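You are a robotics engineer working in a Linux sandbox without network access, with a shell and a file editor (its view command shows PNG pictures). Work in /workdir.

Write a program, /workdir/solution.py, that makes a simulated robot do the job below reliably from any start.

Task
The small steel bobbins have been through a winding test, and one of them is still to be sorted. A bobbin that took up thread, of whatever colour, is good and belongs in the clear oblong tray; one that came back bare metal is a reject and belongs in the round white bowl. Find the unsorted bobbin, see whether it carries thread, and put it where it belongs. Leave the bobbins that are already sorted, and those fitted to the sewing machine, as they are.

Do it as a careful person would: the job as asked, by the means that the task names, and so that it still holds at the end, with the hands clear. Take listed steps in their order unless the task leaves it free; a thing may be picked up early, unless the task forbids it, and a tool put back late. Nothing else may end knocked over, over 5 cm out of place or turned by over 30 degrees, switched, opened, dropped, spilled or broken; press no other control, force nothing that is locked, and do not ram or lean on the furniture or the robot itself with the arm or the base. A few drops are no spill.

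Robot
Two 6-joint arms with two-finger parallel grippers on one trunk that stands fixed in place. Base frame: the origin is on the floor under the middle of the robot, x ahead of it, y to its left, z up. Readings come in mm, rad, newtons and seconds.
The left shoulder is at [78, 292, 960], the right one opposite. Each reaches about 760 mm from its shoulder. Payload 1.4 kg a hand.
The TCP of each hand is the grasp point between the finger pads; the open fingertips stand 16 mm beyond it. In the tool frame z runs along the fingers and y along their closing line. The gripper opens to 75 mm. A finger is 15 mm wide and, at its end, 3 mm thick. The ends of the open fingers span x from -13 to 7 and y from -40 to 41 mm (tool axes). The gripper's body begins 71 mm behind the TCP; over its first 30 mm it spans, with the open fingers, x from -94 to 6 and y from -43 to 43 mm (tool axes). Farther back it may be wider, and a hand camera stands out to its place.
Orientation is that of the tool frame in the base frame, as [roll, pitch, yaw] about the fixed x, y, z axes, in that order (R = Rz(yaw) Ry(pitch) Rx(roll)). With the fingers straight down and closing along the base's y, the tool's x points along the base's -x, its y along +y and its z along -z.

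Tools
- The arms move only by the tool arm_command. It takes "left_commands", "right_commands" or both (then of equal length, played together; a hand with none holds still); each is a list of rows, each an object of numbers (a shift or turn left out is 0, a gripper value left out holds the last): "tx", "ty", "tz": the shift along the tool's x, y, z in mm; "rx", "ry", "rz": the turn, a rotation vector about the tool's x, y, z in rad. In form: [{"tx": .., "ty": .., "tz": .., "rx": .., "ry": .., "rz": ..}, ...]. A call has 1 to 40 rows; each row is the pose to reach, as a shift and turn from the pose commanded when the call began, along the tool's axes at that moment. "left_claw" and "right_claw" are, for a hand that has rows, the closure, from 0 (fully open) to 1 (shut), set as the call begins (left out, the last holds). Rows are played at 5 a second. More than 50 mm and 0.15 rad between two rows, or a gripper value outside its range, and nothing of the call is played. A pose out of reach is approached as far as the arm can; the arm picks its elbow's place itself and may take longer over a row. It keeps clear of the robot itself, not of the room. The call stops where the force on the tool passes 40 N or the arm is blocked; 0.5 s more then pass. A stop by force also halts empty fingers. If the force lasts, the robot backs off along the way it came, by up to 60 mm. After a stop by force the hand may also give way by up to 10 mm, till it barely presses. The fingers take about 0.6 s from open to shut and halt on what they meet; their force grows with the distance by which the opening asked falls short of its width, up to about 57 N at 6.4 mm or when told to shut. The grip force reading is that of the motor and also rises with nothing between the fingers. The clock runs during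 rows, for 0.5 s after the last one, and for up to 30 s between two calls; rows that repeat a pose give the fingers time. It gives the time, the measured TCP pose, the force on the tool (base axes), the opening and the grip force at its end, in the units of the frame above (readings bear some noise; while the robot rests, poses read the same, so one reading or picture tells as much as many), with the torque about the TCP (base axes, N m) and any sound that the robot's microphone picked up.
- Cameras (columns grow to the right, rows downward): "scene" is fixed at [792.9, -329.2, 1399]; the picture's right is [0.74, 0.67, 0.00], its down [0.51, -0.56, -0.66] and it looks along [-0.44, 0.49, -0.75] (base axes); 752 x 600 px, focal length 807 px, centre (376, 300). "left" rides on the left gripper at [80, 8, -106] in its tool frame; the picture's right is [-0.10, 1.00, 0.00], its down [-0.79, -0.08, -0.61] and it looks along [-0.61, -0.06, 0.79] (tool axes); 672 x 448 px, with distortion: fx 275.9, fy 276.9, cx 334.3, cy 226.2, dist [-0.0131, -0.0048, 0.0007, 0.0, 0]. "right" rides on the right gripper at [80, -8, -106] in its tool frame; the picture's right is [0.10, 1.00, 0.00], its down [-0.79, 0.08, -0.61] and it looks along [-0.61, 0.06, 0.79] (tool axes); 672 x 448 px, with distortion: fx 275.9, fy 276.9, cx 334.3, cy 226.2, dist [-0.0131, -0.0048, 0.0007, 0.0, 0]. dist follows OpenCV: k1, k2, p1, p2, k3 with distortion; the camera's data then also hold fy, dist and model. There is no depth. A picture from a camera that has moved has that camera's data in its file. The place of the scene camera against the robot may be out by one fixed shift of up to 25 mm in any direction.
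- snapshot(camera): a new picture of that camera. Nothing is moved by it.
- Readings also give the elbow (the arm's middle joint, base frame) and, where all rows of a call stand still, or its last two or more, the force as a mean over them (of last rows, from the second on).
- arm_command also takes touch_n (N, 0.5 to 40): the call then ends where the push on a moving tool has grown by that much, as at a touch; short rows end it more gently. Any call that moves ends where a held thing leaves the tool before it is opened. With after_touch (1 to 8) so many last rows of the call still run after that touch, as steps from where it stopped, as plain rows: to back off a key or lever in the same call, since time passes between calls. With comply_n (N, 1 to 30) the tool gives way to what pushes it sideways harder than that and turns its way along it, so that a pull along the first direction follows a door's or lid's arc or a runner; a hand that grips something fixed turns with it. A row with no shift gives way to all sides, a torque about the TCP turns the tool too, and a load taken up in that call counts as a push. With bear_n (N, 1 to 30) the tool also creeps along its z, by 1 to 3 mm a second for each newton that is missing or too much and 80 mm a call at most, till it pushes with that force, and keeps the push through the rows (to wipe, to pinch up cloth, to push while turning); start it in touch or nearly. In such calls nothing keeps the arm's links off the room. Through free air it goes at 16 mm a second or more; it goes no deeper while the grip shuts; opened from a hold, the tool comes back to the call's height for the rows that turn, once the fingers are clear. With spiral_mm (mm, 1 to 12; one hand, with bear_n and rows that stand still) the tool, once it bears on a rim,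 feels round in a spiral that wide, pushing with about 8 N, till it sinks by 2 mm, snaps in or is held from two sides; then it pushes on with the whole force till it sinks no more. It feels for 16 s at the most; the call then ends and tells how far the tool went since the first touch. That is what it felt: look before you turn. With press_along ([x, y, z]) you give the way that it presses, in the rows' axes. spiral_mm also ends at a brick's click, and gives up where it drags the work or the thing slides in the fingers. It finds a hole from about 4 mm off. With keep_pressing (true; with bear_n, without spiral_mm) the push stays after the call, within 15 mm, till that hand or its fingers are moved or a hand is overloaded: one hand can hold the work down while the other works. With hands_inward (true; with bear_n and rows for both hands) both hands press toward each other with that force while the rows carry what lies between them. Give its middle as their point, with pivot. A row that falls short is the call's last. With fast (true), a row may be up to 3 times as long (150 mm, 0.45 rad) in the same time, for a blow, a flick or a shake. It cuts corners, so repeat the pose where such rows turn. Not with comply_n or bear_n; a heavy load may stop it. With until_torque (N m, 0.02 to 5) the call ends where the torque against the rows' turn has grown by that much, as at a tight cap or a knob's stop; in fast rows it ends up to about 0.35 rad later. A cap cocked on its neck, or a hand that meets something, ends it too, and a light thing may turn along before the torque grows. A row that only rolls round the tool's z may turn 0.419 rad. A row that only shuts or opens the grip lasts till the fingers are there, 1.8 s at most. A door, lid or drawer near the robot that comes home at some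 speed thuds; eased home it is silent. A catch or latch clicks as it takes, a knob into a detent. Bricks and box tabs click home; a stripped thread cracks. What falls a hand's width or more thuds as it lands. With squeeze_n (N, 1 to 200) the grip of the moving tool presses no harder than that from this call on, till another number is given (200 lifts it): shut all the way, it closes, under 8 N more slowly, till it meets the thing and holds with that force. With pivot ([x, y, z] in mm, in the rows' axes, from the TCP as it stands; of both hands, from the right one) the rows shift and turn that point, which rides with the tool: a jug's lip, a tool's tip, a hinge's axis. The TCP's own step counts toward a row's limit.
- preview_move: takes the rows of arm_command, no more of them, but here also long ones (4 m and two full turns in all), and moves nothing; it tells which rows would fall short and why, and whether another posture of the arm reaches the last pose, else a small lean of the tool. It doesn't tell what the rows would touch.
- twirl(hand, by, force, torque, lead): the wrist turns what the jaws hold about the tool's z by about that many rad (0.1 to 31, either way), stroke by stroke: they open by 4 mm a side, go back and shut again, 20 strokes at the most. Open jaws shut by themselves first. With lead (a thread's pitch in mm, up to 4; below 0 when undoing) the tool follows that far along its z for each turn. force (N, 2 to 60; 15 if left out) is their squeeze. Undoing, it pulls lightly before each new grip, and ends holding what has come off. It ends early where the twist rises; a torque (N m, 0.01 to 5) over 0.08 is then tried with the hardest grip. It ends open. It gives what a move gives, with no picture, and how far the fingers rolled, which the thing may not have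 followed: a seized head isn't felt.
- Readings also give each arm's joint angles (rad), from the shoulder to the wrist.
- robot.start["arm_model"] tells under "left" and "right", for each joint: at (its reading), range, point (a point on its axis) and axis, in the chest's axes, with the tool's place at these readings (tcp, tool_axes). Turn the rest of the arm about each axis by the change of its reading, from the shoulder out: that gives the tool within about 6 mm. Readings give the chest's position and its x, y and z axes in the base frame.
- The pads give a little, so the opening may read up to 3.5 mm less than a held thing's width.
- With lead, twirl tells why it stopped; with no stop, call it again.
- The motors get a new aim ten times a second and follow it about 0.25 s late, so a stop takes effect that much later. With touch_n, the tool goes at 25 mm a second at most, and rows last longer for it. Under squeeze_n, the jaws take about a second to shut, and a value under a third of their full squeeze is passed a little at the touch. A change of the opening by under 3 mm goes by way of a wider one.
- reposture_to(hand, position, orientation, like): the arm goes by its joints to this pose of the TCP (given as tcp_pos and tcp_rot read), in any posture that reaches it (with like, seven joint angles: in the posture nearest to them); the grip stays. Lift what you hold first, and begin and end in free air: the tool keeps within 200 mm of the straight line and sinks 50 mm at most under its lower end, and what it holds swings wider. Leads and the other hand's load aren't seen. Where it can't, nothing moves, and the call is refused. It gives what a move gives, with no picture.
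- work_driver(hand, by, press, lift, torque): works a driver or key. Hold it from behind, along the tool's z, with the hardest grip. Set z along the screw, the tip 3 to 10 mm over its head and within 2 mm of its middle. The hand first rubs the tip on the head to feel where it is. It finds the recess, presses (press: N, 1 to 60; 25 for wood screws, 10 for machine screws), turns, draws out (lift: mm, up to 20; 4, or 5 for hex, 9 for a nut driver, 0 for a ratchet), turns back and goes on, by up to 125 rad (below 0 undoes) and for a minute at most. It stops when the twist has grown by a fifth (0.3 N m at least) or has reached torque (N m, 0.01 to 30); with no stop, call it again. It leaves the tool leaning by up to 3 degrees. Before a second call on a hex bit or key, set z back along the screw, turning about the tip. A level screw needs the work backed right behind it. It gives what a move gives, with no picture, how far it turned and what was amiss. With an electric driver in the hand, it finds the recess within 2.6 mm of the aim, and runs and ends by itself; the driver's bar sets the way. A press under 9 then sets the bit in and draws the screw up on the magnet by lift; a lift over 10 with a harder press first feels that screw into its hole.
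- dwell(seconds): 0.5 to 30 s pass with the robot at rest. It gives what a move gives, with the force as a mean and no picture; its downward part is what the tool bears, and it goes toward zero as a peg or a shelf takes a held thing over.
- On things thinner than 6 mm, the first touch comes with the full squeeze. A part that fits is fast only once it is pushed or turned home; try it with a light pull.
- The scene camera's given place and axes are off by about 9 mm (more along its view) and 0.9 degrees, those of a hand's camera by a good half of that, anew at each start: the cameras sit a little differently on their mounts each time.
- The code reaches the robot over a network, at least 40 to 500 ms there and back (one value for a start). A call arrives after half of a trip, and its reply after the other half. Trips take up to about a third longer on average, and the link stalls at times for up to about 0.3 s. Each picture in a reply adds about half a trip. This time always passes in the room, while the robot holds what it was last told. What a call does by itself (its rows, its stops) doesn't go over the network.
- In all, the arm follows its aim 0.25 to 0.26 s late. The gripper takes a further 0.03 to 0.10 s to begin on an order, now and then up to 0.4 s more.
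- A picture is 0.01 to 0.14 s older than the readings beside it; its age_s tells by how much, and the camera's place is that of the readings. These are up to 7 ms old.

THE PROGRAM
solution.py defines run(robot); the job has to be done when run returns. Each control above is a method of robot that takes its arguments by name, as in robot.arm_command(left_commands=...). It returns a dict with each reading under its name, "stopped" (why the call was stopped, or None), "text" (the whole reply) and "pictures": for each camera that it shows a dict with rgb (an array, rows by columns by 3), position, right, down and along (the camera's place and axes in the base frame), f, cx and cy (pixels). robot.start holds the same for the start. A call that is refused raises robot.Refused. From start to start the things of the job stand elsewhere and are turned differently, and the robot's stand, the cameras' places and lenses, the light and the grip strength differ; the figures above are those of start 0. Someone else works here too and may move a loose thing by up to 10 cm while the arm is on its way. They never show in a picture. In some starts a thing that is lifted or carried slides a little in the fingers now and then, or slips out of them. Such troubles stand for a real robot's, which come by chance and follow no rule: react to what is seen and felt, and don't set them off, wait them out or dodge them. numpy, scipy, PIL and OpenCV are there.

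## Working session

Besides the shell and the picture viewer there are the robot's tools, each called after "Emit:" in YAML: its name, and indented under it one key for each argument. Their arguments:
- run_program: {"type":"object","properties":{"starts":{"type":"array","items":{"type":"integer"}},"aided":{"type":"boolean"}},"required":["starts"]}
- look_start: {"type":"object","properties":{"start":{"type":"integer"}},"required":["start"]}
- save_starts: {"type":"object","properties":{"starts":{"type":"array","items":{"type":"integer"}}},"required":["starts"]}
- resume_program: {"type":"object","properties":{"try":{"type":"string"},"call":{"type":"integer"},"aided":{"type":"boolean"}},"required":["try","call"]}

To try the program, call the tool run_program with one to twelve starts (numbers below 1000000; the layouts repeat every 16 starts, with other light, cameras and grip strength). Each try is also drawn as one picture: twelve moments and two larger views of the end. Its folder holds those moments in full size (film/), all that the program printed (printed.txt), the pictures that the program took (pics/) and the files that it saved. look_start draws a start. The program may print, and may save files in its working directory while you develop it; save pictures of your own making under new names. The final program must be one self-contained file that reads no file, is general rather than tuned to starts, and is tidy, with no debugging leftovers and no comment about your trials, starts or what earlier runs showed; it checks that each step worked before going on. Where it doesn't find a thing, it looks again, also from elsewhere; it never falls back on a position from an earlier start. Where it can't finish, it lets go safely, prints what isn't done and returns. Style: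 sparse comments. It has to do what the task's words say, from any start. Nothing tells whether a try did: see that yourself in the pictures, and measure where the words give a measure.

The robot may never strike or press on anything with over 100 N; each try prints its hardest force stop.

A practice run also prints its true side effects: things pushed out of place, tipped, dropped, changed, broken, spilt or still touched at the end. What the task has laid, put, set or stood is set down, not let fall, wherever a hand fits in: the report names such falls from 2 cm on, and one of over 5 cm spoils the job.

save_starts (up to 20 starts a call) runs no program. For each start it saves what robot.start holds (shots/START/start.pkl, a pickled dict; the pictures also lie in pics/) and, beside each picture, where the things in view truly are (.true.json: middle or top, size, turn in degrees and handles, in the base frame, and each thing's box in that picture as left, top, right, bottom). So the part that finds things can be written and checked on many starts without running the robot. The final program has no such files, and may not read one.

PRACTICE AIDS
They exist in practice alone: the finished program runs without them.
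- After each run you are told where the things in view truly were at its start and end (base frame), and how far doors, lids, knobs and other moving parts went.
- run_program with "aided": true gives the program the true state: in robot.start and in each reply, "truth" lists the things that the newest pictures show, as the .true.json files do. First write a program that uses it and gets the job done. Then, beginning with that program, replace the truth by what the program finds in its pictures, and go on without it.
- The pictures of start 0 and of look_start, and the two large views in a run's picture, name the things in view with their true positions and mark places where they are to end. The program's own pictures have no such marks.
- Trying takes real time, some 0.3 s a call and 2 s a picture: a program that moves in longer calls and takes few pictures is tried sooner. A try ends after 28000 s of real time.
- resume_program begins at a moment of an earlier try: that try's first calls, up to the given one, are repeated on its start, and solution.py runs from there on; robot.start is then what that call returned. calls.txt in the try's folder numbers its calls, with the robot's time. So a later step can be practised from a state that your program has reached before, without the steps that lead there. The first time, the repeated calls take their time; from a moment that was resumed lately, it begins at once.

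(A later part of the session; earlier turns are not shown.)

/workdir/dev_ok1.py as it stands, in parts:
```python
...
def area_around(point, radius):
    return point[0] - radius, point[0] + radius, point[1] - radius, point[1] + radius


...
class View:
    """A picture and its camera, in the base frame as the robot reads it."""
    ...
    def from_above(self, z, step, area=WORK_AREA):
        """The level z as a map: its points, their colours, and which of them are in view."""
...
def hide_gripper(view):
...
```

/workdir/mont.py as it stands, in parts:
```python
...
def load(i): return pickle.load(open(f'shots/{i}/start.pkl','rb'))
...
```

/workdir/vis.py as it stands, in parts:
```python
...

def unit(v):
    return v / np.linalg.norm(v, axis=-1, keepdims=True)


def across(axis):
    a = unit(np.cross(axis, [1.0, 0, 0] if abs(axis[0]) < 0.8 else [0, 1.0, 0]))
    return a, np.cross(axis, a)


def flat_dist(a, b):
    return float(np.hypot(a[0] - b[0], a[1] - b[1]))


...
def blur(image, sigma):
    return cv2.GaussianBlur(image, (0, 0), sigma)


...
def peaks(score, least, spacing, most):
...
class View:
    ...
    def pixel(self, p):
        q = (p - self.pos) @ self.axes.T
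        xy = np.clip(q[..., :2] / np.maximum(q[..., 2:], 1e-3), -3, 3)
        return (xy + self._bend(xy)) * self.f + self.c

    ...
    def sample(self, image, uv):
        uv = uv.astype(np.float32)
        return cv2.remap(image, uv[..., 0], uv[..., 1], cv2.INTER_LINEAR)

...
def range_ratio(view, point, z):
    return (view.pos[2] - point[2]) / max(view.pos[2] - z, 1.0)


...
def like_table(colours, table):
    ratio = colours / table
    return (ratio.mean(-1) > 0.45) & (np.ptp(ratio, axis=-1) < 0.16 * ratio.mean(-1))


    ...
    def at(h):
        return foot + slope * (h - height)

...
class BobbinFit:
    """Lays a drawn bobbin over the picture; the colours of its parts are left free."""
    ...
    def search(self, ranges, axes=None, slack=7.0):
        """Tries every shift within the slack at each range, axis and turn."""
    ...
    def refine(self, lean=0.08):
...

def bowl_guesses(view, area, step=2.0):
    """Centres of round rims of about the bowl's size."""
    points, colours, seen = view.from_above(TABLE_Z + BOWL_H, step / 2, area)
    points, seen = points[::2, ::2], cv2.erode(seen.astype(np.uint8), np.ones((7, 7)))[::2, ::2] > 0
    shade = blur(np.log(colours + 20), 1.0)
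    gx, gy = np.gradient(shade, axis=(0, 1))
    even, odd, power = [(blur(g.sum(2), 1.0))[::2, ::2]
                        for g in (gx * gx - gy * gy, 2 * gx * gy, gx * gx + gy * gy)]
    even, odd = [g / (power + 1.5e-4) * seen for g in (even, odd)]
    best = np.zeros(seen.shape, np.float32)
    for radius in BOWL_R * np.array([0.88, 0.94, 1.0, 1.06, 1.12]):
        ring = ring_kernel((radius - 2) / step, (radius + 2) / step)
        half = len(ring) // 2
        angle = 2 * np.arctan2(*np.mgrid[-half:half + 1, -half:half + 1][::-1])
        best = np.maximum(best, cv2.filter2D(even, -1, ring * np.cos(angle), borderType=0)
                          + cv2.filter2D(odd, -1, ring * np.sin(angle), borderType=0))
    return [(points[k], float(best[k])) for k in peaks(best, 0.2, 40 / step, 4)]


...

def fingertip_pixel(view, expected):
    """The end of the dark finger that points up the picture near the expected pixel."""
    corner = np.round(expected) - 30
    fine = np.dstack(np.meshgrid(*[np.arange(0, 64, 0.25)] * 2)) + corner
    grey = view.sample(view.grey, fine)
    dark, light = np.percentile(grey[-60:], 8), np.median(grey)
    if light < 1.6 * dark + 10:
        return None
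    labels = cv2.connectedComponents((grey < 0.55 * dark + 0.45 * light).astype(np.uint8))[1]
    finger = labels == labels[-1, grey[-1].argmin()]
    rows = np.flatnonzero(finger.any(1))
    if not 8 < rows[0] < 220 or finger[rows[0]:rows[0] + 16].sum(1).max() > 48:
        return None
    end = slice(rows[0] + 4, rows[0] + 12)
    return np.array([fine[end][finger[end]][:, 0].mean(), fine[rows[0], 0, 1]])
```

Emit:
run_program:
  starts: [34,36,45,17,40]
  aided: true

```text
start 34: the program ran to its end; ended at 17 s after 15 calls; force stops 0; side effects: none; picture: runs/012_start34/film.png
truly, at the start (base frame, mm): empty bobbin middle [429.0, -9.0, 756.0], turned -170.0 degrees; bead bowl top [479.0, -158.0, 754.0], turned -126.0 degrees; bead bowl middle [479.0, -158.0, 771.0], turned -126.0 degrees; thread tension knob middle [616.0, -350.0, 924.0], turned to 135.0 degrees (shut 0.0, open 270.0); spindle cap middle [617.0, -399.0, 925.0], turned -90.0 degrees; top thread bobbin middle [625.0, -399.0, 924.0], turned -90.0 degrees; bobbin cover middle [634.0, -320.0, 802.0], slid to 0.0 (shut 0.0, open 34.0); thimble middle [600.0, 240.0, 760.0], turned -90.0 degrees; sewing light button middle [634.0, -442.0, 930.0], slid to -0.0 (shut 0.0, open 2.0); needle bar middle [670.0, -321.0, 854.0], slid to 0.1 (shut 0.0, open 15.0); speed switch middle [628.0, -451.0, 905.0], slid to 0.0 (shut 0.0, open 10.0); dotted fabric piece middle [661.0, -286.0, 802.0]; floral fabric piece middle [662.0, -285.0, 800.0]; start and stop button middle [621.0, -450.0, 854.0], slid to -0.0 (shut 0.0, open 2.0); presser foot middle [675.0, -321.0, 820.0], slid to 0.5 (shut 0.0, open 7.0); bobbin winder spindle middle [672.0, -432.0, 974.0], turned to -0.0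 degrees (shut 0.0, open 360.0)
truly, at the end (base frame, mm): empty bobbin middle [429.0, -9.0, 756.0], turned -170.0 degrees; bead bowl top [479.0, -158.0, 754.0], turned -126.0 degrees; bobbin of yellow thread middle [729.0, 121.0, 760.0], turned -42.0 degrees; bobbin of pink thread middle [761.0, 121.0, 760.0], turned -81.0 degrees; bobbin of blue thread middle [729.0, 152.0, 760.0], turned -68.0 degrees; bobbin tray middle [745.0, 135.0, 755.0], turned -90.0 degrees; bobbin of green thread middle [761.0, 152.0, 760.0], turned -41.0 degrees; bobbin of white thread middle [729.0, 183.0, 760.0], turned -46.0 degrees; bobbin of black thread middle [761.0, 183.0, 760.0], turned -45.0 degrees; red-headed pin middle [731.0, 0.0, 755.0], turned -91.0 degrees; green-headed pin middle [729.0, -9.0, 755.0], turned 95.0 degrees; pin dish middle [730.0, -20.0, 756.0], turned -90.0 degrees; white-headed pin middle [731.0, -21.0, 755.0], turned -88.0 degrees; orange-headed pin middle [729.0, -32.0, 755.0], turned 85.0 degrees; purple-headed pin middle [731.0, -40.0, 755.0], turned -90.0 degrees; pink-headed pin middle [729.0, -51.0, 755.0], turned 88.0 degrees
truly, parts that move: thread tension knob turns from 0 (shut) to 270 (open) degrees: 135 at the start, 135 to 135 on the way, 135 at the end; bobbin cover slides from 0 (shut) to 34 (open) mm: 0 at the start, 0 to 0 on the way, 0 at the end; sewing light button slides from 0 (shut) to 2 (open) mm: -0 at the start, -0 to -0 on the way, -0 at the end; needle bar slides from 0 (shut) to 15 (open) mm: 0.1 at the start, 0.1 to 0.1 on the way, 0.1 at the end; speed switch slides from 0 (shut) to 10 (open) mm: 0 at the start, 0 to 0 on the way, 0 at the end; start and stop button slides from 0 (shut) to 2 (open) mm: -0 at the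 start, -0 to -0 on the way, -0 at the end; presser foot slides from 0 (shut) to 7 (open) mm: 0.5 at the start, 0.5 to 0.5 on the way, 0.5 at the end; bobbin winder spindle turns from 0 (shut) to 360 (open) degrees: -0 at the start, -0 to -0 on the way, -0 at the end

start 36: the program ran to its end; ended at 20 s after 15 calls; force stops 0; side effects: none; picture: runs/012_start36/film.png
truly, at the start (base frame, mm): empty bobbin middle [340.0, 29.0, 756.0], turned -100.0 degrees; bead bowl top [534.0, -110.0, 754.0], turned 172.0 degrees; bead bowl middle [534.0, -110.0, 771.0], turned 172.0 degrees; thread tension knob middle [616.0, -300.0, 924.0], turned to 135.0 degrees (shut 0.0, open 270.0); spindle cap middle [617.0, -349.0, 925.0], turned -90.0 degrees; top thread bobbin middle [625.0, -349.0, 924.0], turned -90.0 degrees; bobbin cover middle [634.0, -270.0, 802.0], slid to 0.0 (shut 0.0, open 34.0); sewing light button middle [635.0, -392.0, 930.0], slid to -0.0 (shut 0.0, open 2.0); speed switch middle [628.0, -401.0, 905.0], slid to 0.0 (shut 0.0, open 10.0); needle bar middle [670.0, -271.0, 854.0], slid to 0.1 (shut 0.0, open 15.0); start and stop button middle [621.0, -400.0, 854.0], slid to -0.0 (shut 0.0, open 2.0); dotted fabric piece middle [661.0, -236.0, 802.0]; floral fabric piece middle [662.0, -235.0, 800.0]; presser foot middle [675.0, -271.0, 820.0], slid to 0.5 (shut 0.0, open 7.0); sewing machine middle [664.0, -321.0, 879.0], turned -90.0 degrees; bobbin winder spindle middle [672.0, -382.0, 974.0], turned to -0.0 degrees (shut 0.0, open 360.0)
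truly, at the end (base frame, mm): empty bobbin middle [340.0, 29.0, 756.0], turned -100.0 degrees; bead bowl top [534.0, -110.0, 754.0], turned 172.0 degrees; bobbin of yellow thread middle [729.0, 171.0, 760.0], turned -42.0 degrees; bobbin of pink thread middle [761.0, 171.0, 760.0], turned -81.0 degrees; bobbin of blue thread middle [729.0, 202.0, 760.0], turned -68.0 degrees; bobbin tray middle [745.0, 185.0, 755.0], turned -90.0 degrees; bobbin of green thread middle [761.0, 202.0, 760.0], turned -41.0 degrees; bobbin of white thread middle [729.0, 233.0, 760.0], turned -46.0 degrees; red-headed pin middle [731.0, 50.0, 755.0], turned -91.0 degrees; bobbin of black thread middle [761.0, 233.0, 760.0], turned -45.0 degrees; green-headed pin middle [729.0, 41.0, 755.0], turned 95.0 degrees; white-headed pin middle [731.0, 29.0, 755.0], turned -88.0 degrees; pin dish middle [730.0, 30.0, 756.0], turned -90.0 degrees; orange-headed pin middle [729.0, 18.0, 755.0], turned 85.0 degrees; purple-headed pin middle [731.0, 10.0, 755.0], turned -90.0 degrees; pink-headed pin middle [729.0, -1.0, 755.0], turned 88.0 degrees
truly, parts that move: thread tension knob turns from 0 (shut) to 270 (open) degrees: 135 at the start, 135 to 135 on the way, 135 at the end; bobbin cover slides from 0 (shut) to 34 (open) mm: 0 at the start, 0 to 0 on the way, 0 at the end; sewing light button slides from 0 (shut) to 2 (open) mm: -0 at the start, -0 to -0 on the way, -0 at the end; speed switch slides from 0 (shut) to 10 (open) mm: 0 at the start, 0 to 0 on the way, 0 at the end; needle bar slides from 0 (shut) to 15 (open) mm: 0.1 at the start, 0.1 to 0.1 on the way, 0.1 at the end; start and stop button slides from 0 (shut) to 2 (open) mm: -0 at the start, -0 to -0 on the way, -0 at the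 end; presser foot slides from 0 (shut) to 7 (open) mm: 0.5 at the start, 0.5 to 0.5 on the way, 0.5 at the end; bobbin winder spindle turns from 0 (shut) to 360 (open) degrees: -0 at the start, -0 to -0 on the way, -0 at the end

start 45: the program ran to its end; ended at 23 s after 15 calls; force stops 0; side effects: none; picture: runs/012_start45/film.png
truly, at the start (base frame, mm): empty bobbin middle [508.0, 197.0, 756.0], turned 99.0 degrees; bead bowl top [444.0, 44.0, 754.0], turned 44.0 degrees; bead bowl middle [444.0, 44.0, 771.0], turned 44.0 degrees; marking chalk middle [648.0, 431.0, 753.0], turned -70.0 degrees
truly, at the end (base frame, mm): empty bobbin middle [508.0, 197.0, 756.0], turned 99.0 degrees; bead bowl top [444.0, 44.0, 754.0], turned 44.0 degrees; bobbin of yellow thread middle [779.0, 221.0, 760.0], turned -42.0 degrees; bobbin of pink thread middle [811.0, 221.0, 760.0], turned -81.0 degrees; bobbin tray middle [795.0, 235.0, 755.0], turned -90.0 degrees; bobbin of blue thread middle [779.0, 252.0, 760.0], turned -68.0 degrees; bobbin of green thread middle [811.0, 252.0, 760.0], turned -41.0 degrees; bobbin of white thread middle [779.0, 283.0, 760.0], turned -46.0 degrees; bobbin of black thread middle [811.0, 283.0, 760.0], turned -45.0 degrees; pin dish middle [780.0, 80.0, 756.0], turned -90.0 degrees; sewing pedal middle [950.0, 170.0, 773.0], turned to -0.0 degrees (shut 0.0, open 10.0); foot control middle [950.0, 170.0, 756.0], turned -90.0 degrees; spool of black thread middle [1020.0, 260.0, 771.0], turned -90.0 degrees; desk lamp middle [961.0, 390.0, 978.0], turned -90.0 degrees; desk lamp switch middle [1033.0, 343.0, 772.0], slid to -0.0 (shut 0.0, open 2.0); spool of blue thread middle [1105.0, 139.0,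 783.0], turned -53.0 degrees
truly, parts that move: speed switch slides from 0 (shut) to 10 (open) mm: 0 at the start, 0 to 0 on the way, 0 at the end; thread tension knob turns from 0 (shut) to 270 (open) degrees: 135 at the start, 135 to 135 on the way, 135 at the end; sewing light button slides from 0 (shut) to 2 (open) mm: -0 at the start, -0 to -0 on the way, -0 at the end; start and stop button slides from 0 (shut) to 2 (open) mm: -0 at the start, -0 to -0 on the way, -0 at the end; sewing pedal turns from 0 (shut) to 10 (open) degrees: -0 at the start, -0 to -0 on the way, -0 at the end; desk lamp switch slides from 0 (shut) to 2 (open) mm: -0 at the start, -0 to -0 on the way, -0 at the end

start 17: the program ran to its end; ended at 18 s after 15 calls; force stops 0; side effects: none; picture: runs/012_start17/film.png
truly, at the start (base frame, mm): empty bobbin middle [536.0, 70.0, 756.0], turned 95.0 degrees; bead bowl top [591.0, -23.0, 754.0], turned 16.0 degrees; bead bowl middle [591.0, -23.0, 771.0], turned 16.0 degrees; thread tension knob middle [666.0, -300.0, 924.0], turned to 135.0 degrees (shut 0.0, open 270.0); spindle cap middle [667.0, -349.0, 925.0], turned -90.0 degrees; top thread bobbin middle [675.0, -349.0, 924.0], turned -90.0 degrees; bobbin cover middle [684.0, -270.0, 802.0], slid to 0.0 (shut 0.0, open 34.0); needle bar middle [720.0, -271.0, 854.0], slid to 0.1 (shut 0.0, open 15.0); dotted fabric piece middle [711.0, -236.0, 802.0]; floral fabric piece middle [712.0, -235.0, 800.0]; sewing light button middle [685.0, -392.0, 930.0], slid to -0.0 (shut 0.0, open 2.0); speed switch middle [678.0, -401.0, 905.0], slid to 0.0 (shut 0.0, open 10.0); start and stop button middle [671.0, -400.0, 854.0], slid to -0.0 (shut 0.0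, open 2.0); presser foot middle [725.0, -271.0, 820.0], slid to 0.5 (shut 0.0, open 7.0); sewing machine middle [714.0, -321.0, 879.0], turned -90.0 degrees; bobbin winder spindle middle [722.0, -382.0, 974.0], turned to -0.0 degrees (shut 0.0, open 360.0)
truly, at the end (base frame, mm): empty bobbin middle [536.0, 70.0, 756.0], turned 95.0 degrees; bead bowl top [591.0, -23.0, 754.0], turned 16.0 degrees; bobbin of yellow thread middle [779.0, 171.0, 760.0], turned -42.0 degrees; bobbin of pink thread middle [811.0, 171.0, 760.0], turned -81.0 degrees; bobbin of blue thread middle [779.0, 202.0, 760.0], turned -68.0 degrees; bobbin tray middle [795.0, 185.0, 755.0], turned -90.0 degrees; bobbin of green thread middle [811.0, 202.0, 760.0], turned -41.0 degrees; bobbin of white thread middle [779.0, 233.0, 760.0], turned -46.0 degrees; red-headed pin middle [781.0, 50.0, 755.0], turned -91.0 degrees; green-headed pin middle [779.0, 41.0, 755.0], turned 95.0 degrees; bobbin of black thread middle [811.0, 233.0, 760.0], turned -45.0 degrees; pin dish middle [780.0, 30.0, 756.0], turned -90.0 degrees; white-headed pin middle [781.0, 29.0, 755.0], turned -88.0 degrees; orange-headed pin middle [779.0, 18.0, 755.0], turned 85.0 degrees; purple-headed pin middle [781.0, 10.0, 755.0], turned -90.0 degrees; pink-headed pin middle [779.0, -1.0, 755.0], turned 88.0 degrees
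truly, parts that move: thread tension knob turns from 0 (shut) to 270 (open) degrees: 135 at the start, 135 to 135 on the way, 135 at the end; bobbin cover slides from 0 (shut) to 34 (open) mm: 0 at the start, 0 to 0 on the way, 0 at the end; needle bar slides from 0 (shut) to 15 (open) mm: 0.1 at the start, 0.1 to 0.1 on the way, 0.1 at the end; sewing light button slides from 0 (shut) to 2 (open) mm: -0 at the start, -0 to -0 on the way, -0 at the end; speed switch slides from 0 (shut) to 10 (open) mm: 0 at the start, 0 to 0 on the way, 0 at the end; start and stop button slides from 0 (shut) to 2 (open) mm: -0 at the start, -0 to -0 on the way, -0 at the end; presser foot slides from 0 (shut) to 7 (open) mm: 0.5 at the start, 0.5 to 0.5 on the way, 0.5 at the end; bobbin winder spindle turns from 0 (shut) to 360 (open) degrees: -0 at the start, -0 to -0 on the way, -0 at the end

start 40: the program ran to its end; ended at 23 s after 15 calls; force stops 0; side effects: none; picture: runs/012_start40/film.png
truly, at the start (base frame, mm): empty bobbin middle [481.0, 141.0, 756.0], turned 12.0 degrees; bead bowl top [437.0, -167.0, 754.0], turned 72.0 degrees; bead bowl middle [437.0, -167.0, 771.0], turned 72.0 degrees; bobbin cover middle [634.0, -270.0, 802.0], slid to 0.0 (shut 0.0, open 34.0); needle bar middle [670.0, -271.0, 854.0], slid to 0.1 (shut 0.0, open 15.0); dotted fabric piece middle [661.0, -236.0, 802.0]; floral fabric piece middle [662.0, -235.0, 800.0]; presser foot middle [675.0, -271.0, 820.0], slid to 0.5 (shut 0.0, open 7.0); sewing machine middle [664.0, -321.0, 879.0], turned -90.0 degrees; bobbin winder spindle middle [672.0, -382.0, 974.0], turned to -0.0 degrees (shut 0.0, open 360.0); presser foot lever middle [708.0, -273.0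, 859.0], turned to -0.0 degrees (shut 0.0, open 75.0); handwheel middle [666.0, -443.0, 908.0], turned to -0.0 degrees (shut 0.0, open 360.0); marking chalk middle [598.0, 381.0, 753.0], turned -70.0 degrees; thimble middle [600.0, 290.0, 760.0], turned -90.0 degrees
truly, at the end (base frame, mm): empty bobbin middle [481.0, 141.0, 756.0], turned 12.0 degrees; bead bowl top [437.0, -167.0, 754.0], turned 72.0 degrees; bobbin of yellow thread middle [729.0, 171.0, 760.0], turned -42.0 degrees; bobbin of pink thread middle [761.0, 171.0, 760.0], turned -81.0 degrees; bobbin of blue thread middle [729.0, 202.0, 760.0], turned -68.0 degrees; bobbin tray middle [745.0, 185.0, 755.0], turned -90.0 degrees; bobbin of green thread middle [761.0, 202.0, 760.0], turned -41.0 degrees; bobbin of black thread middle [761.0, 233.0, 760.0], turned -45.0 degrees; red-headed pin middle [731.0, 50.0, 755.0], turned -91.0 degrees; green-headed pin middle [729.0, 41.0, 755.0], turned 95.0 degrees; white-headed pin middle [731.0, 29.0, 755.0], turned -88.0 degrees; pin dish middle [730.0, 30.0, 756.0], turned -90.0 degrees; orange-headed pin middle [729.0, 18.0, 755.0], turned 85.0 degrees; purple-headed pin middle [731.0, 10.0, 755.0], turned -90.0 degrees; pink-headed pin middle [729.0, -1.0, 755.0], turned 88.0 degrees; sewing pedal middle [900.0, 120.0, 773.0], turned to -0.0 degrees (shut 0.0, open 10.0)
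truly, parts that move: bobbin cover slides from 0 (shut) to 34 (open) mm: 0 at the start, 0 to 0 on the way, 0 at the end; needle bar slides from 0 (shut) to 15 (open) mm: 0.1 at the start, 0.1 to 0.1 on the way, 0.1 at the end; presser foot slides from 0 (shut) to 7 (open) mm: 0.5 at the start, 0.5 to 0.5 on the way, 0.5 at the end; bobbin winder spindle turns from 0 (shut) to 360 (open) degrees: -0 at the start, -0 to -0 on the way, -0 at the end; presser foot lever turns from 0 (shut) to 75 (open) degrees: -0 at the start, -0 to -0 on the way, -0 at the end; handwheel turns from 0 (shut) to 360 (open) degrees: -0 at the start, -0 to -0 on the way, -0 at the end; thread tension knob turns from 0 (shut) to 270 (open) degrees: 135 at the start, 135 to 135 on the way, 135 at the end; speed switch slides from 0 (shut) to 10 (open) mm: 0 at the start, 0 to 0 on the way, 0 at the end
```

```bash
cd /workdir; export OMP_NUM_THREADS=1 OPENBLAS_NUM_THREADS=1; cp dev_ok1.py solution.py; cat > t10.py <<'E'
from rp import *
import pickle
rows=[]
for s in (34,45,17):
    L=pickle.load(open(f'runs/012_start{s}/tray.pkl','rb'));ims=[]
    c=[np.array(t['centre']) for l in L for t in l[2] if t['name']=='bobbin tray' and 'centre' in t][0]
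    for tag,p,T,pos,rot in L:
        v=View(p);hide_gripper(v)
        _,col,seen=v.from_above(759,1.0,area_around(c,125));col[~seen]*=.3
        im=col.astype(np.uint8)[::-1,::-1,::-1].copy();cv2.rectangle(im,(125-67,125-36),(125+67,125+36),(0,255,0));cv2.putText(im,tag,(2,14),0,.5,(0,0,255));ims.append(im)
    rows.append(np.hstack(ims))
cv2.imwrite('v/t.png',np.vstack(rows))
E
python3 t10.py
```

```text
(no output)
```

View /workdir/v/t.png

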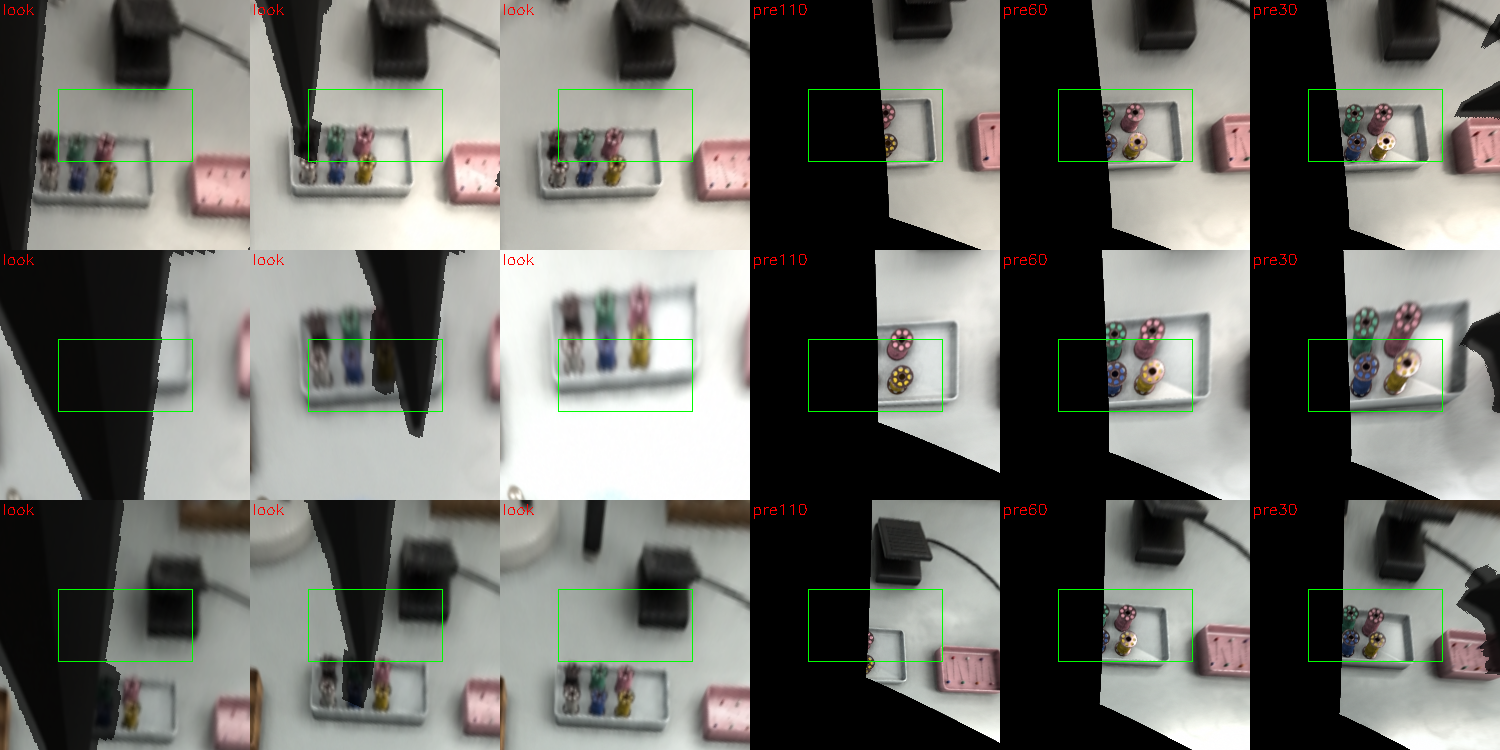

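```bash
cd /workdir; python3 - <<'E'
v=open('vis.py').read()
a=v.index('def unit(v):'); b=v.index('def bowl_guesses'); c=v.index('def fingertip_pixel')
body=v[a:b]; tip=v[c:]
head='''"""Sorts the loose bobbin: a wound one into the clear tray, a bare one into the white bowl."""

import copy
import itertools

import cv2
import numpy as np
from numpy.lib.stride_tricks import sliding_window_view
from scipy.ndimage import gaussian_filter1d
from scipy.optimize import least_squares
from scipy.spatial.transform import Rotation

# Lengths are in mm, tilts in degrees.
UP = np.array([0.0, 0.0, 1.0])
TABLE_Z = 750.0
WORK_AREA = (230.0, 950.0, -480.0, 520.0)

BOBBIN_R, BOBBIN_H, FLANGE = 10.25, 11.4, 0.25
HUB_R, BORE_R, HOLES, HOLE_RING, HOLE_R = 3.45, 2.6, 7, 7.0, 2.15
THREAD_RADII = (6.0, 7.5, 9.0)
FAR_MATCH, CLOSE_MATCH, FINE_GRAIN = 0.4, 0.5, 0.62
WIDE_RANGES, CLOSE_RANGES = (0.82, 0.88, 0.94, 1.0, 1.06, 1.13, 1.2), (0.96, 1.0, 1.04)

ARM_FOOT = {"left": np.array([60.0, 300.0]), "right": np.array([60.0, -300.0])}
SHOULDER_Z, SHOULDER_OUT, WRIST_LINK = 960.0, 20.0, 74.0
JOINT_PLAY = np.array([3.0, 13.0, 0.0, 8.0, 6.0, 5.0, 4.0]) / 1000
EASY_STRETCH, FULL_STRETCH = 494.0, 505.0
LEAST_TILT, EASY_TILT, MOST_TILT = 22.0, 36.0, 46.0
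ROW_KEYS = ("tx", "ty", "tz", "rx", "ry", "rz")

# Points in tool axes: the wrist's middle, the lowest corner of the fingers, a held bobbin's middle.
WRIST, TIP, HELD = np.array([-44.0, 0, -166.0]), np.array([7.0, 0, 16.0]), np.array([2.5, 0, 14.0])
WIDE, NARROW, LOOSE, LEAST_HELD, SQUEEZE = 75.0, 42.0, 27.0, 5.0, 20.0
TIP_HEIGHT, CARRY = 2.0, 60.0
RELAY_COST, ROUNDS = 35.0, 12

# Places to look from, for the left hand: x, y, height over the table, tilt.
LOOKOUTS = ((400, 200, 190, 15), (400, 20, 190, 15), (500, 0, 150, 28), (490, 200, 190, 45))


'''
open('p1.py','w').write(head+body)
open('p3.py','w').write(tip+'\n')
E
cat > p2.py <<'E'
def examine(view, point, axis=UP, ranges=WIDE_RANGES, slack=7.0):
    """The best drawing of a bare or wound bobbin near the point."""
    fits = []
    for core in (HUB_R, THREAD_RADII[-1]):
        fit = BobbinFit(view, point, axis, core).search(ranges, slack=slack)
        fits.append(fit.refine() if fit.match > 0.15 else fit)
        if fit.match > 0.6:
            break
    return max(fits, key=lambda f: f.match)


def examine_on_rims(view, point, ranges=(0.85, 0.93, 1.0), slack=7.0):
    axes = [np.array([np.cos(a), np.sin(a), 0.0]) for a in np.arange(12) * np.pi / 12]
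    fits = [BobbinFit(view, point, core=core).search(ranges, axes, slack) for core in (HUB_R, THREAD_RADII[-1])]
    fit = max(fits, key=lambda f: f.match)
    return fit.refine(0.2) if fit.match > 0.1 else fit


def thread_evidence(fit):
    """Above 0 where a body of thread between the flanges explains the picture better than a hub."""
    misfits = []
    for core in (HUB_R, *THREAD_RADII):
        other = copy.copy(fit)
        other.core = core
        misfits.append(other.refine().misfit)
    return float(np.log(misfits[0] / min(misfits[1:])))


def foot_depth(axis):
    """How far a bobbin with this axis reaches below its middle."""
    return BOBBIN_H / 2 * abs(axis[2]) + BOBBIN_R * np.hypot(axis[0], axis[1]) * (abs(axis[2]) < 0.9)


def clear_table(view, point, radius):
    """Whether the picture shows nothing but table around the point."""
    _, colours, seen = view.from_above(point[2], 2.0, area_around(point, radius))
    if seen.mean() < 0.5:
        return False
    shade = blur(np.log(colours + 20), 1.0)
    rough = np.abs(np.gradient(shade, axis=(0, 1))).max((0, 3)) > 0.03
    inner = cv2.erode(seen.astype(np.uint8), np.ones((7, 7))) > 0
    return like_table(colours, view.table)[seen].mean() > 0.98 and (rough & inner).sum() < 10


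def rounded_outline(radius, half_length, half_width):
    ring = radius * np.exp(2j * np.pi * np.arange(120) / 120)
    return np.clip(ring.real, -half_length, half_length) + 1j * np.clip(ring.imag, -half_width, half_width)


def normals(outline):
    along = np.roll(outline, -1) - np.roll(outline, 1)
    return -1j * along / (np.abs(along) + 1e-9)


def spread(spots, centre, axis, heading):
    """Points of a vessel's rim plane, from spots given as along + 1j * across."""
    along = unit(np.cross([-np.sin(heading), np.cos(heading), 0.0], axis))
    return centre + np.multiply.outer(spots.real, along) + np.multiply.outer(spots.imag, np.cross(axis, along))


class Vessel:
    """The bowl or the tray: where its rim was last seen, and the place in it for the bobbin."""

    floor_height, skirt, headings, widenings = 4.0, 0.0, (0.0,), (1.0,)

    def __init__(self):
        self.centre, self.axis, self.heading, self.place = None, UP, 0.0, 0j

    def floor(self):
        rim = spread(self.place, self.centre, self.axis, self.heading)
        return rim - (self.height - self.floor_height) * self.axis

    def _guesses(self, view, area, step=2.0):
        """Likely outlines in the map of the rim's level, as (centre, heading, outline, strength)."""
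        points, colours, seen = view.from_above(TABLE_Z + self.height, step / 2, area)
        points, seen = points[::2, ::2], cv2.erode(seen.astype(np.uint8), np.ones((7, 7)))[::2, ::2] > 0
        gx, gy = np.gradient(blur(np.log(colours + 20), 1.0), axis=(0, 1))
        even, odd, power = [blur(g.sum(2), 1.0)[::2, ::2]
                            for g in (gx * gx - gy * gy, 2 * gx * gy, gx * gx + gy * gy)]
        even, odd = [g / (power + 1.5e-4) * seen for g in (even, odd)]
        shapes = [(heading, size * (self.outline.real + 1j * wider * self.outline.imag))
                  for heading, size, wider in itertools.product(self.headings, self.sizes, self.widenings)]
        best, which = np.zeros(seen.shape), np.zeros(seen.shape, int)
        for k, (heading, outline) in enumerate(shapes):
            band = (outline + np.outer([-1.3, 0, 1.3], normals(outline))) * np.exp(1j * heading) / step
            half = int(np.abs(band).max()) + 1
            kernel = np.zeros((2 * half + 1,) * 2, complex)
            np.add.at(kernel, tuple(np.round(part).astype(int) + half for part in (band.real, band.imag)),
                      (normals(outline) * np.exp(1j * heading)) ** 2 / band.size)
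            score = (cv2.filter2D(even, -1, kernel.real.copy(), borderType=0)
                     + cv2.filter2D(odd, -1, kernel.imag.copy(), borderType=0))
            which[score > best] = k
            best = np.maximum(best, score)
        return [(points[k], *shapes[which[k]], best[k]) for k in peaks(best, 0.2, 40 / step, 4)]

    def _fit(self, view, guess, heading, outline):
        """Fits the rim to the edges near a guess: its pose, and the shares of it found and in view."""
        shade = blur(np.log(view.grey + 20), 0.7)
        eye = (view.pos - guess) @ [1, 1j, 0] * np.exp(-1j * heading)
        skirt = self.skirt * (((eye - outline) / normals(outline)).real > 0)

        def pose(x):
            return guess + x[:3], unit(UP + [x[3], x[4], 0]), heading + x[5]

        def drawn(x):
            return view.pixel(spread(self.outline, *pose(x)) - np.outer(skirt, pose(x)[1]))

        x, uv = np.zeros(6), view.pixel(spread(outline, guess, UP, heading))
        for reach in (6.0, 4.0, 3.0, 2.5):
            scale, out = view.scale(pose(x)[0]), normals(uv @ [1, 1j])
            out = np.column_stack([out.real, out.imag])
            offsets = np.arange(-1, 1.001, 0.05) * max(reach * scale, 3.0)
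            probes = uv[:, None] + out[:, None] * offsets[:, None]
            usable = view.sample(view.free, probes).min(1) > 0.99
            edges = np.abs(np.gradient(view.sample(shade, probes), offsets, axis=1))
            edges = gaussian_filter1d(edges, 1.0, axis=0, mode="wrap")
            found = offsets[edges.argmax(1)]
            good = usable & (edges.max(1) > 0.008) & (np.abs(found) < offsets[-2])
            if good.sum() < 30:
                return pose(x), 0.0, 0.0
            marks = uv + out * found[:, None]

            def gaps(x):
                miss = np.sum((drawn(x) - marks) * out, 1)[good]
                return np.r_[miss / max(0.6 * scale, 0.6), x / [25, 25, 25, 0.03, 0.03, 0.1]]

            fit = least_squares(gaps, x, loss="soft_l1", x_scale=[1, 1, 1, 0.02, 0.02, 0.02])
            x, uv = fit.x, drawn(fit.x)
        return pose(x), (np.abs(fit.fun[:-6]) < 2).sum() / len(uv), usable.mean()

    def _colours(self, view, pose, sizes):
        uv = view.pixel(spread(np.outer(sizes, self.outline), *pose))
        return view.sample(view.rgb, uv)[view.sample(view.free, uv) > 0.99]

    def find(self, view, near=None):
        """Tells whether the picture shows the vessel on the table, and takes its place from there."""
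        best, best_score = None, 1.1
        for *guess, strength in self._guesses(view, WORK_AREA if near is None else area_around(near, 210)):
            pose, share, shown = self._fit(view, *guess)
            if share < 0.35 or shown < 0.5 or not 0.75 < range_ratio(view, pose[0], TABLE_Z + self.height) < 1.3:
                continue
            inside, around = self._colours(view, pose, (0.3, 0.5, 0.7)), self._colours(view, pose, (1.3, 1.55))
            if len(inside) < 30 or len(around) < 30 or like_table(around, view.table).mean() < 0.45:
                continue
            r, g, b = np.median(inside, 0) / view.table
            score = (strength + share) / shown ** 0.5 - 2 * max(self.brightness - g, 0)
            if self.warmth[0] < r / b < self.warmth[1] and 0.48 < g / (r + b) < 0.535 and score > best_score:
                best, best_score = pose, score
        if best is not None:
            self.centre, self.axis, heading = best
            self.heading = heading + np.pi * np.round((self.heading - heading) / np.pi)
        return best is not None

    def covers(self, point):
        spot = (point - self.centre) @ [1, 1j, 0] * np.exp(-1j * self.heading)
        return bool((((spot - self.outline) / normals(self.outline)).real < 0).all())


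class Bowl(Vessel):
    name, height, radius, most_tilt = "bowl", 41.0, 49.0, MOST_TILT
    outline = rounded_outline(radius, radius, radius)
    sizes, brightness, warmth = (0.88, 0.94, 1.0, 1.06, 1.12), 0.72, (0.95, 1.28)

    def gap(self, balls, table):
        """The least distance from these balls (x, y, z, radius) to the bowl."""
        out = np.hypot(*(balls[:, :2] - self.centre[:2]).T) - self.radius - 1
        over = balls[:, 2] - table - self.height
        return (np.hypot(np.maximum(out, 0), np.maximum(over, 0)) - balls[:, 3]).min()


class Tray(Vessel):
    name, height, skirt, most_tilt = "tray", 10.0, 9.0, 66.0
    outline = rounded_outline(73.5, 67.0, 35.0)
    headings, widenings = np.arange(18) * np.pi / 18, (1.0, 1.15, 1.3)
    sizes, brightness, warmth = (0.8, 0.87, 0.93, 1.0, 1.07, 1.15), 0.5, (0.88, 1.16)

    def choose_place(self, view):
        """Picks the emptiest place along the tray's middle; tells whether a bobbin has room there."""
        spots = np.add.outer(np.arange(-60.0, 61), 1j * np.arange(-14.0, 15))
        uv = view.pixel(spread(spots, self.centre - 3 * self.axis, self.axis, self.heading))
        shade = blur(np.log(view.sample(view.rgb, uv) + 20), 1.0)
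        rough = np.abs(np.gradient(shade, axis=0)).max(2) > 0.025
        taken = (rough | (view.sample(view.free, uv) < 0.99)).mean(1)
        taken = np.convolve(taken, np.ones(27) / 27, "valid")
        self.place = complex(np.mean(np.flatnonzero(taken <= taken.min() + 1e-3)) - len(taken) // 2)
        return taken[int(self.place.real) + len(taken) // 2] < 0.08


E
cat >> p3.py <<'E'

def fingertip_offset(view, tcp, rot, opening):
    """How far the hand's camera sits from its given place, judged by the two fingertips."""
    tips = tcp + (TIP + np.outer([-1, 1], [0, opening / 2 + 1.9, 0])) @ rot.T
    seen = [fingertip_pixel(view, view.pixel(tip)) for tip in tips]
    if any(uv is None for uv in seen):
        return None
    fit = least_squares(lambda x: (view.pixel(tips - rot @ x) - seen).ravel(), np.zeros(3))
    return fit.x if np.abs(fit.fun).max() < 1.5 and np.abs(fit.x).max() < 22 else None


def hide_gripper(view):
    dark = (view.grey < 0.42 * np.percentile(view.grey, 80)).astype(np.uint8)
    labels = cv2.connectedComponents(cv2.morphologyEx(dark, cv2.MORPH_OPEN, np.ones((11, 11))))[1]
    own = np.isin(labels, [k for k in np.unique(labels[-6:, 200:-200]) if k]).astype(np.uint8)
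    for _ in range(16):
        own = cv2.dilate(own, np.ones((3, 3))) & dark
    view.free[cv2.dilate(own, np.ones((7, 7))) > 0] = 0


E
cat p1.py p2.py p3.py > sol.py
cat > t11.py <<'E'
import pickle,time,sys
exec(open('sol.py').read())
np.set_printoptions(suppress=True)
for s in (34,36,45,17,40):
    L=pickle.load(open(f'runs/012_start{s}/tray.pkl','rb'))
    c=[np.array(t['centre']) for l in L for t in l[2] if t['name']=='bobbin tray' and 'centre' in t][0]
    for tag,p,T,pos,rot in L:
        v=View(p);hide_gripper(v);t=Tray();t0=time.time()
        ok=t.find(v,None if tag=='look' else c)
        if ok: r=t.choose_place(v);print(s,tag,(t.centre-c-[0,0,5]).round(0),t.axis[:2].round(2),round(np.degrees(t.heading)),r,(t.floor()-t.centre).round(0),round(time.time()-t0,1))
        else: print(s,tag,'-')
E
export OMP_NUM_THREADS=1 OPENBLAS_NUM_THREADS=1; python3 t11.py
```

```text
34 look [ 25.  17. -44.] [ 0.01 -0.06] -87 True [  2. -45.  -9.] 13.9
34 look -
34 look -
34 pre110 -
34 pre60 [ 11. -15. -21.] [-0.01 -0.07] -83 True [  5. -39.  -9.] 4.3
34 pre30 [ 18.  -7. -18.] [0.08 0.01] 90 False [ -1. -40.  -5.] 4.3
36 look -
36 look [  6.   2. -11.] [ 0.01 -0.03] 89 True [ -1. -45.  -7.] 13.8
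36 look [ 14.   5. -13.] [ 0.13 -0.  ] 86 True [ -4. -46.  -6.] 14.1
36 pre110 -
36 pre60 [11. -4. -6.] [ 0.01 -0.03] 90 True [ -0. -44.  -7.] 4.3
36 pre30 [14. -6. -8.] [-0.01 -0.03] -90 True [  0. -42.  -7.] 4.6
45 look -
45 look [12.  3.  5.] [-0.04  0.03] -88 False [-1. 26. -7.] 13.1
45 look [16.  1. 11.] [-0.04  0.03] -88 True [  2. -45.  -5.] 15.9
45 pre110 [ 9. -7.  5.] [0.03 0.07] 88 True [ -2. -47.  -3.] 4.4
45 pre60 [11. -5.  4.] [0.01 0.07] 88 True [ -2. -44.  -3.] 4.0
45 pre30 [ 23. -37.  -3.] [-0.12 -0.07] -75 True [  9. -32.  -7.] 3.8
17 look -
17 look [ 26.  -7. -54.] [ 0.02 -0.02] 88 True [ -1. -43.  -7.] 12.1
17 look -
17 pre110 -
17 pre60 -
17 pre30 [ 61. -67.   9.] [0.19 0.01] 83 True [ -5. -28.  -5.] 3.6
40 look -
40 look -
40 look [ 42. -10. -15.] [0.06 0.  ] 87 True [ -3. -45.  -6.] 11.5
40 pre110 -
40 pre60 [ 8. -7. -0.] [-0.02 -0.  ] -90 True [  0. -43.  -6.] 3.6
40 pre30 [ 8. -9. -0.] [-0.02 -0.02] -89 False [  1. -41.  -7.] 4.3
```

```bash
cd /workdir; export OMP_NUM_THREADS=1 OPENBLAS_NUM_THREADS=1; cat > t12.py <<'E'
import pickle,time,sys
exec(open('sol.py').read())
np.set_printoptions(suppress=True)
ims=[]
for s,ks in ((34,(2,4,5)),(17,(2,4,5)),(45,(2,4,5)),(36,(2,)),(40,(2,4))):
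    L=pickle.load(open(f'runs/012_start{s}/tray.pkl','rb'))
    c=[np.array(t['centre']) for l in L for t in l[2] if t['name']=='bobbin tray' and 'centre' in t][0]
    for k in ks:
        tag,p,T,pos,rot=L[k]
        v=View(p);hide_gripper(v);t=Tray()
        G=t._guesses(v,area_around(c,210));G=[g for g in G if flat_dist(g[0],c)<100][:1]
        Z=4 if k<3 else 2
        im=cv2.resize(v.rgb.astype(np.uint8)[...,::-1],None,fx=Z,fy=Z,interpolation=cv2.INTER_CUBIC);u=v.pixel(c)
        for g in G:
            pose,share,shown=t._fit(v,*g[:3]);u=v.pixel(g[0])
            inside=t._colours(v,pose,(.3,.5,.7));ar=t._colours(v,pose,(1.3,1.55))
            print(s,tag,round(g[3],2),round(share,2),round(shown,2),(np.median(inside,0)/v.table).round(2),like_table(ar,v.table).mean().round(2),round(range_ratio(v,pose[0],760),2),(pose[0]-c).round(0),pose[1].round(2))
            for P,col in ((spread(g[2],g[0],UP,g[1]),(0,0,255)),(spread(t.outline,*pose),(0,200,0))):
                for q in (v.pixel(P)+.5)*Z: cv2.circle(im,(int(q[0]),int(q[1])),1,col,-1)
        im=cv2.copyMakeBorder(im,200,200,200,200,0);x,y=np.clip((u*Z).astype(int),0,[672*Z,448*Z])+200
        ims.append(im[y-130:y+130,x-200:x+200])
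cv2.imwrite('v/t.png',np.vstack([np.hstack(ims[i:i+3]) for i in range(0,12,3)]))
E
python3 t12.py
```

```text
34 look 0.81 0.88 1.0 [0.55 0.51 0.51] 0.93 1.15 [ 16.  13. -25.] [0.17 0.02 0.99]
34 pre60 0.48 0.57 0.6 [0.54 0.5  0.49] 0.94 1.21 [ 11. -15. -16.] [-0.01 -0.07  1.  ]
34 pre30 0.49 0.6 0.93 [0.75 0.73 0.71] 0.69 1.12 [  2. -44.  -3.] [ 0.09 -0.01  1.  ]
17 look 0.69 0.97 1.0 [0.55 0.52 0.49] 0.88 1.29 [ 21.  -9. -53.] [ 0.03 -0.03  1.  ]
17 pre60 0.5 0.73 1.0 [0.88 0.66 0.7 ] 0.99 1.42 [  12. -160.  -36.] [0.09 0.   1.  ]
17 pre30 0.46 0.57 0.78 [0.98 0.99 0.99] 0.59 0.86 [ 61. -67.  14.] [0.19 0.01 0.98]
45 look 0.71 0.91 1.0 [0.64 0.59 0.56] 0.99 0.95 [16.  1. 16.] [-0.04  0.02  1.  ]
45 pre60 0.53 0.49 0.58 [0.67 0.65 0.66] 0.93 0.95 [11. -5.  9.] [0.01 0.07 1.  ]
45 pre30 0.49 0.57 0.77 [0.87 0.86 0.86] 0.97 1.05 [ 23. -37.   2.] [-0.12 -0.07  0.99]
36 look 0.75 0.85 1.0 [0.6  0.55 0.53] 0.96 1.07 [15.  5. -9.] [0.13 0.   0.99]
40 look 0.81 0.86 1.0 [0.59 0.56 0.56] 0.96 1.09 [ 45. -11. -12.] [0.07 0.01 1.  ]
40 pre60 0.58 0.55 0.56 [0.66 0.61 0.6 ] 0.93 1.0 [ 8. -7.  5.] [-0.02 -0.    1.  ]
```

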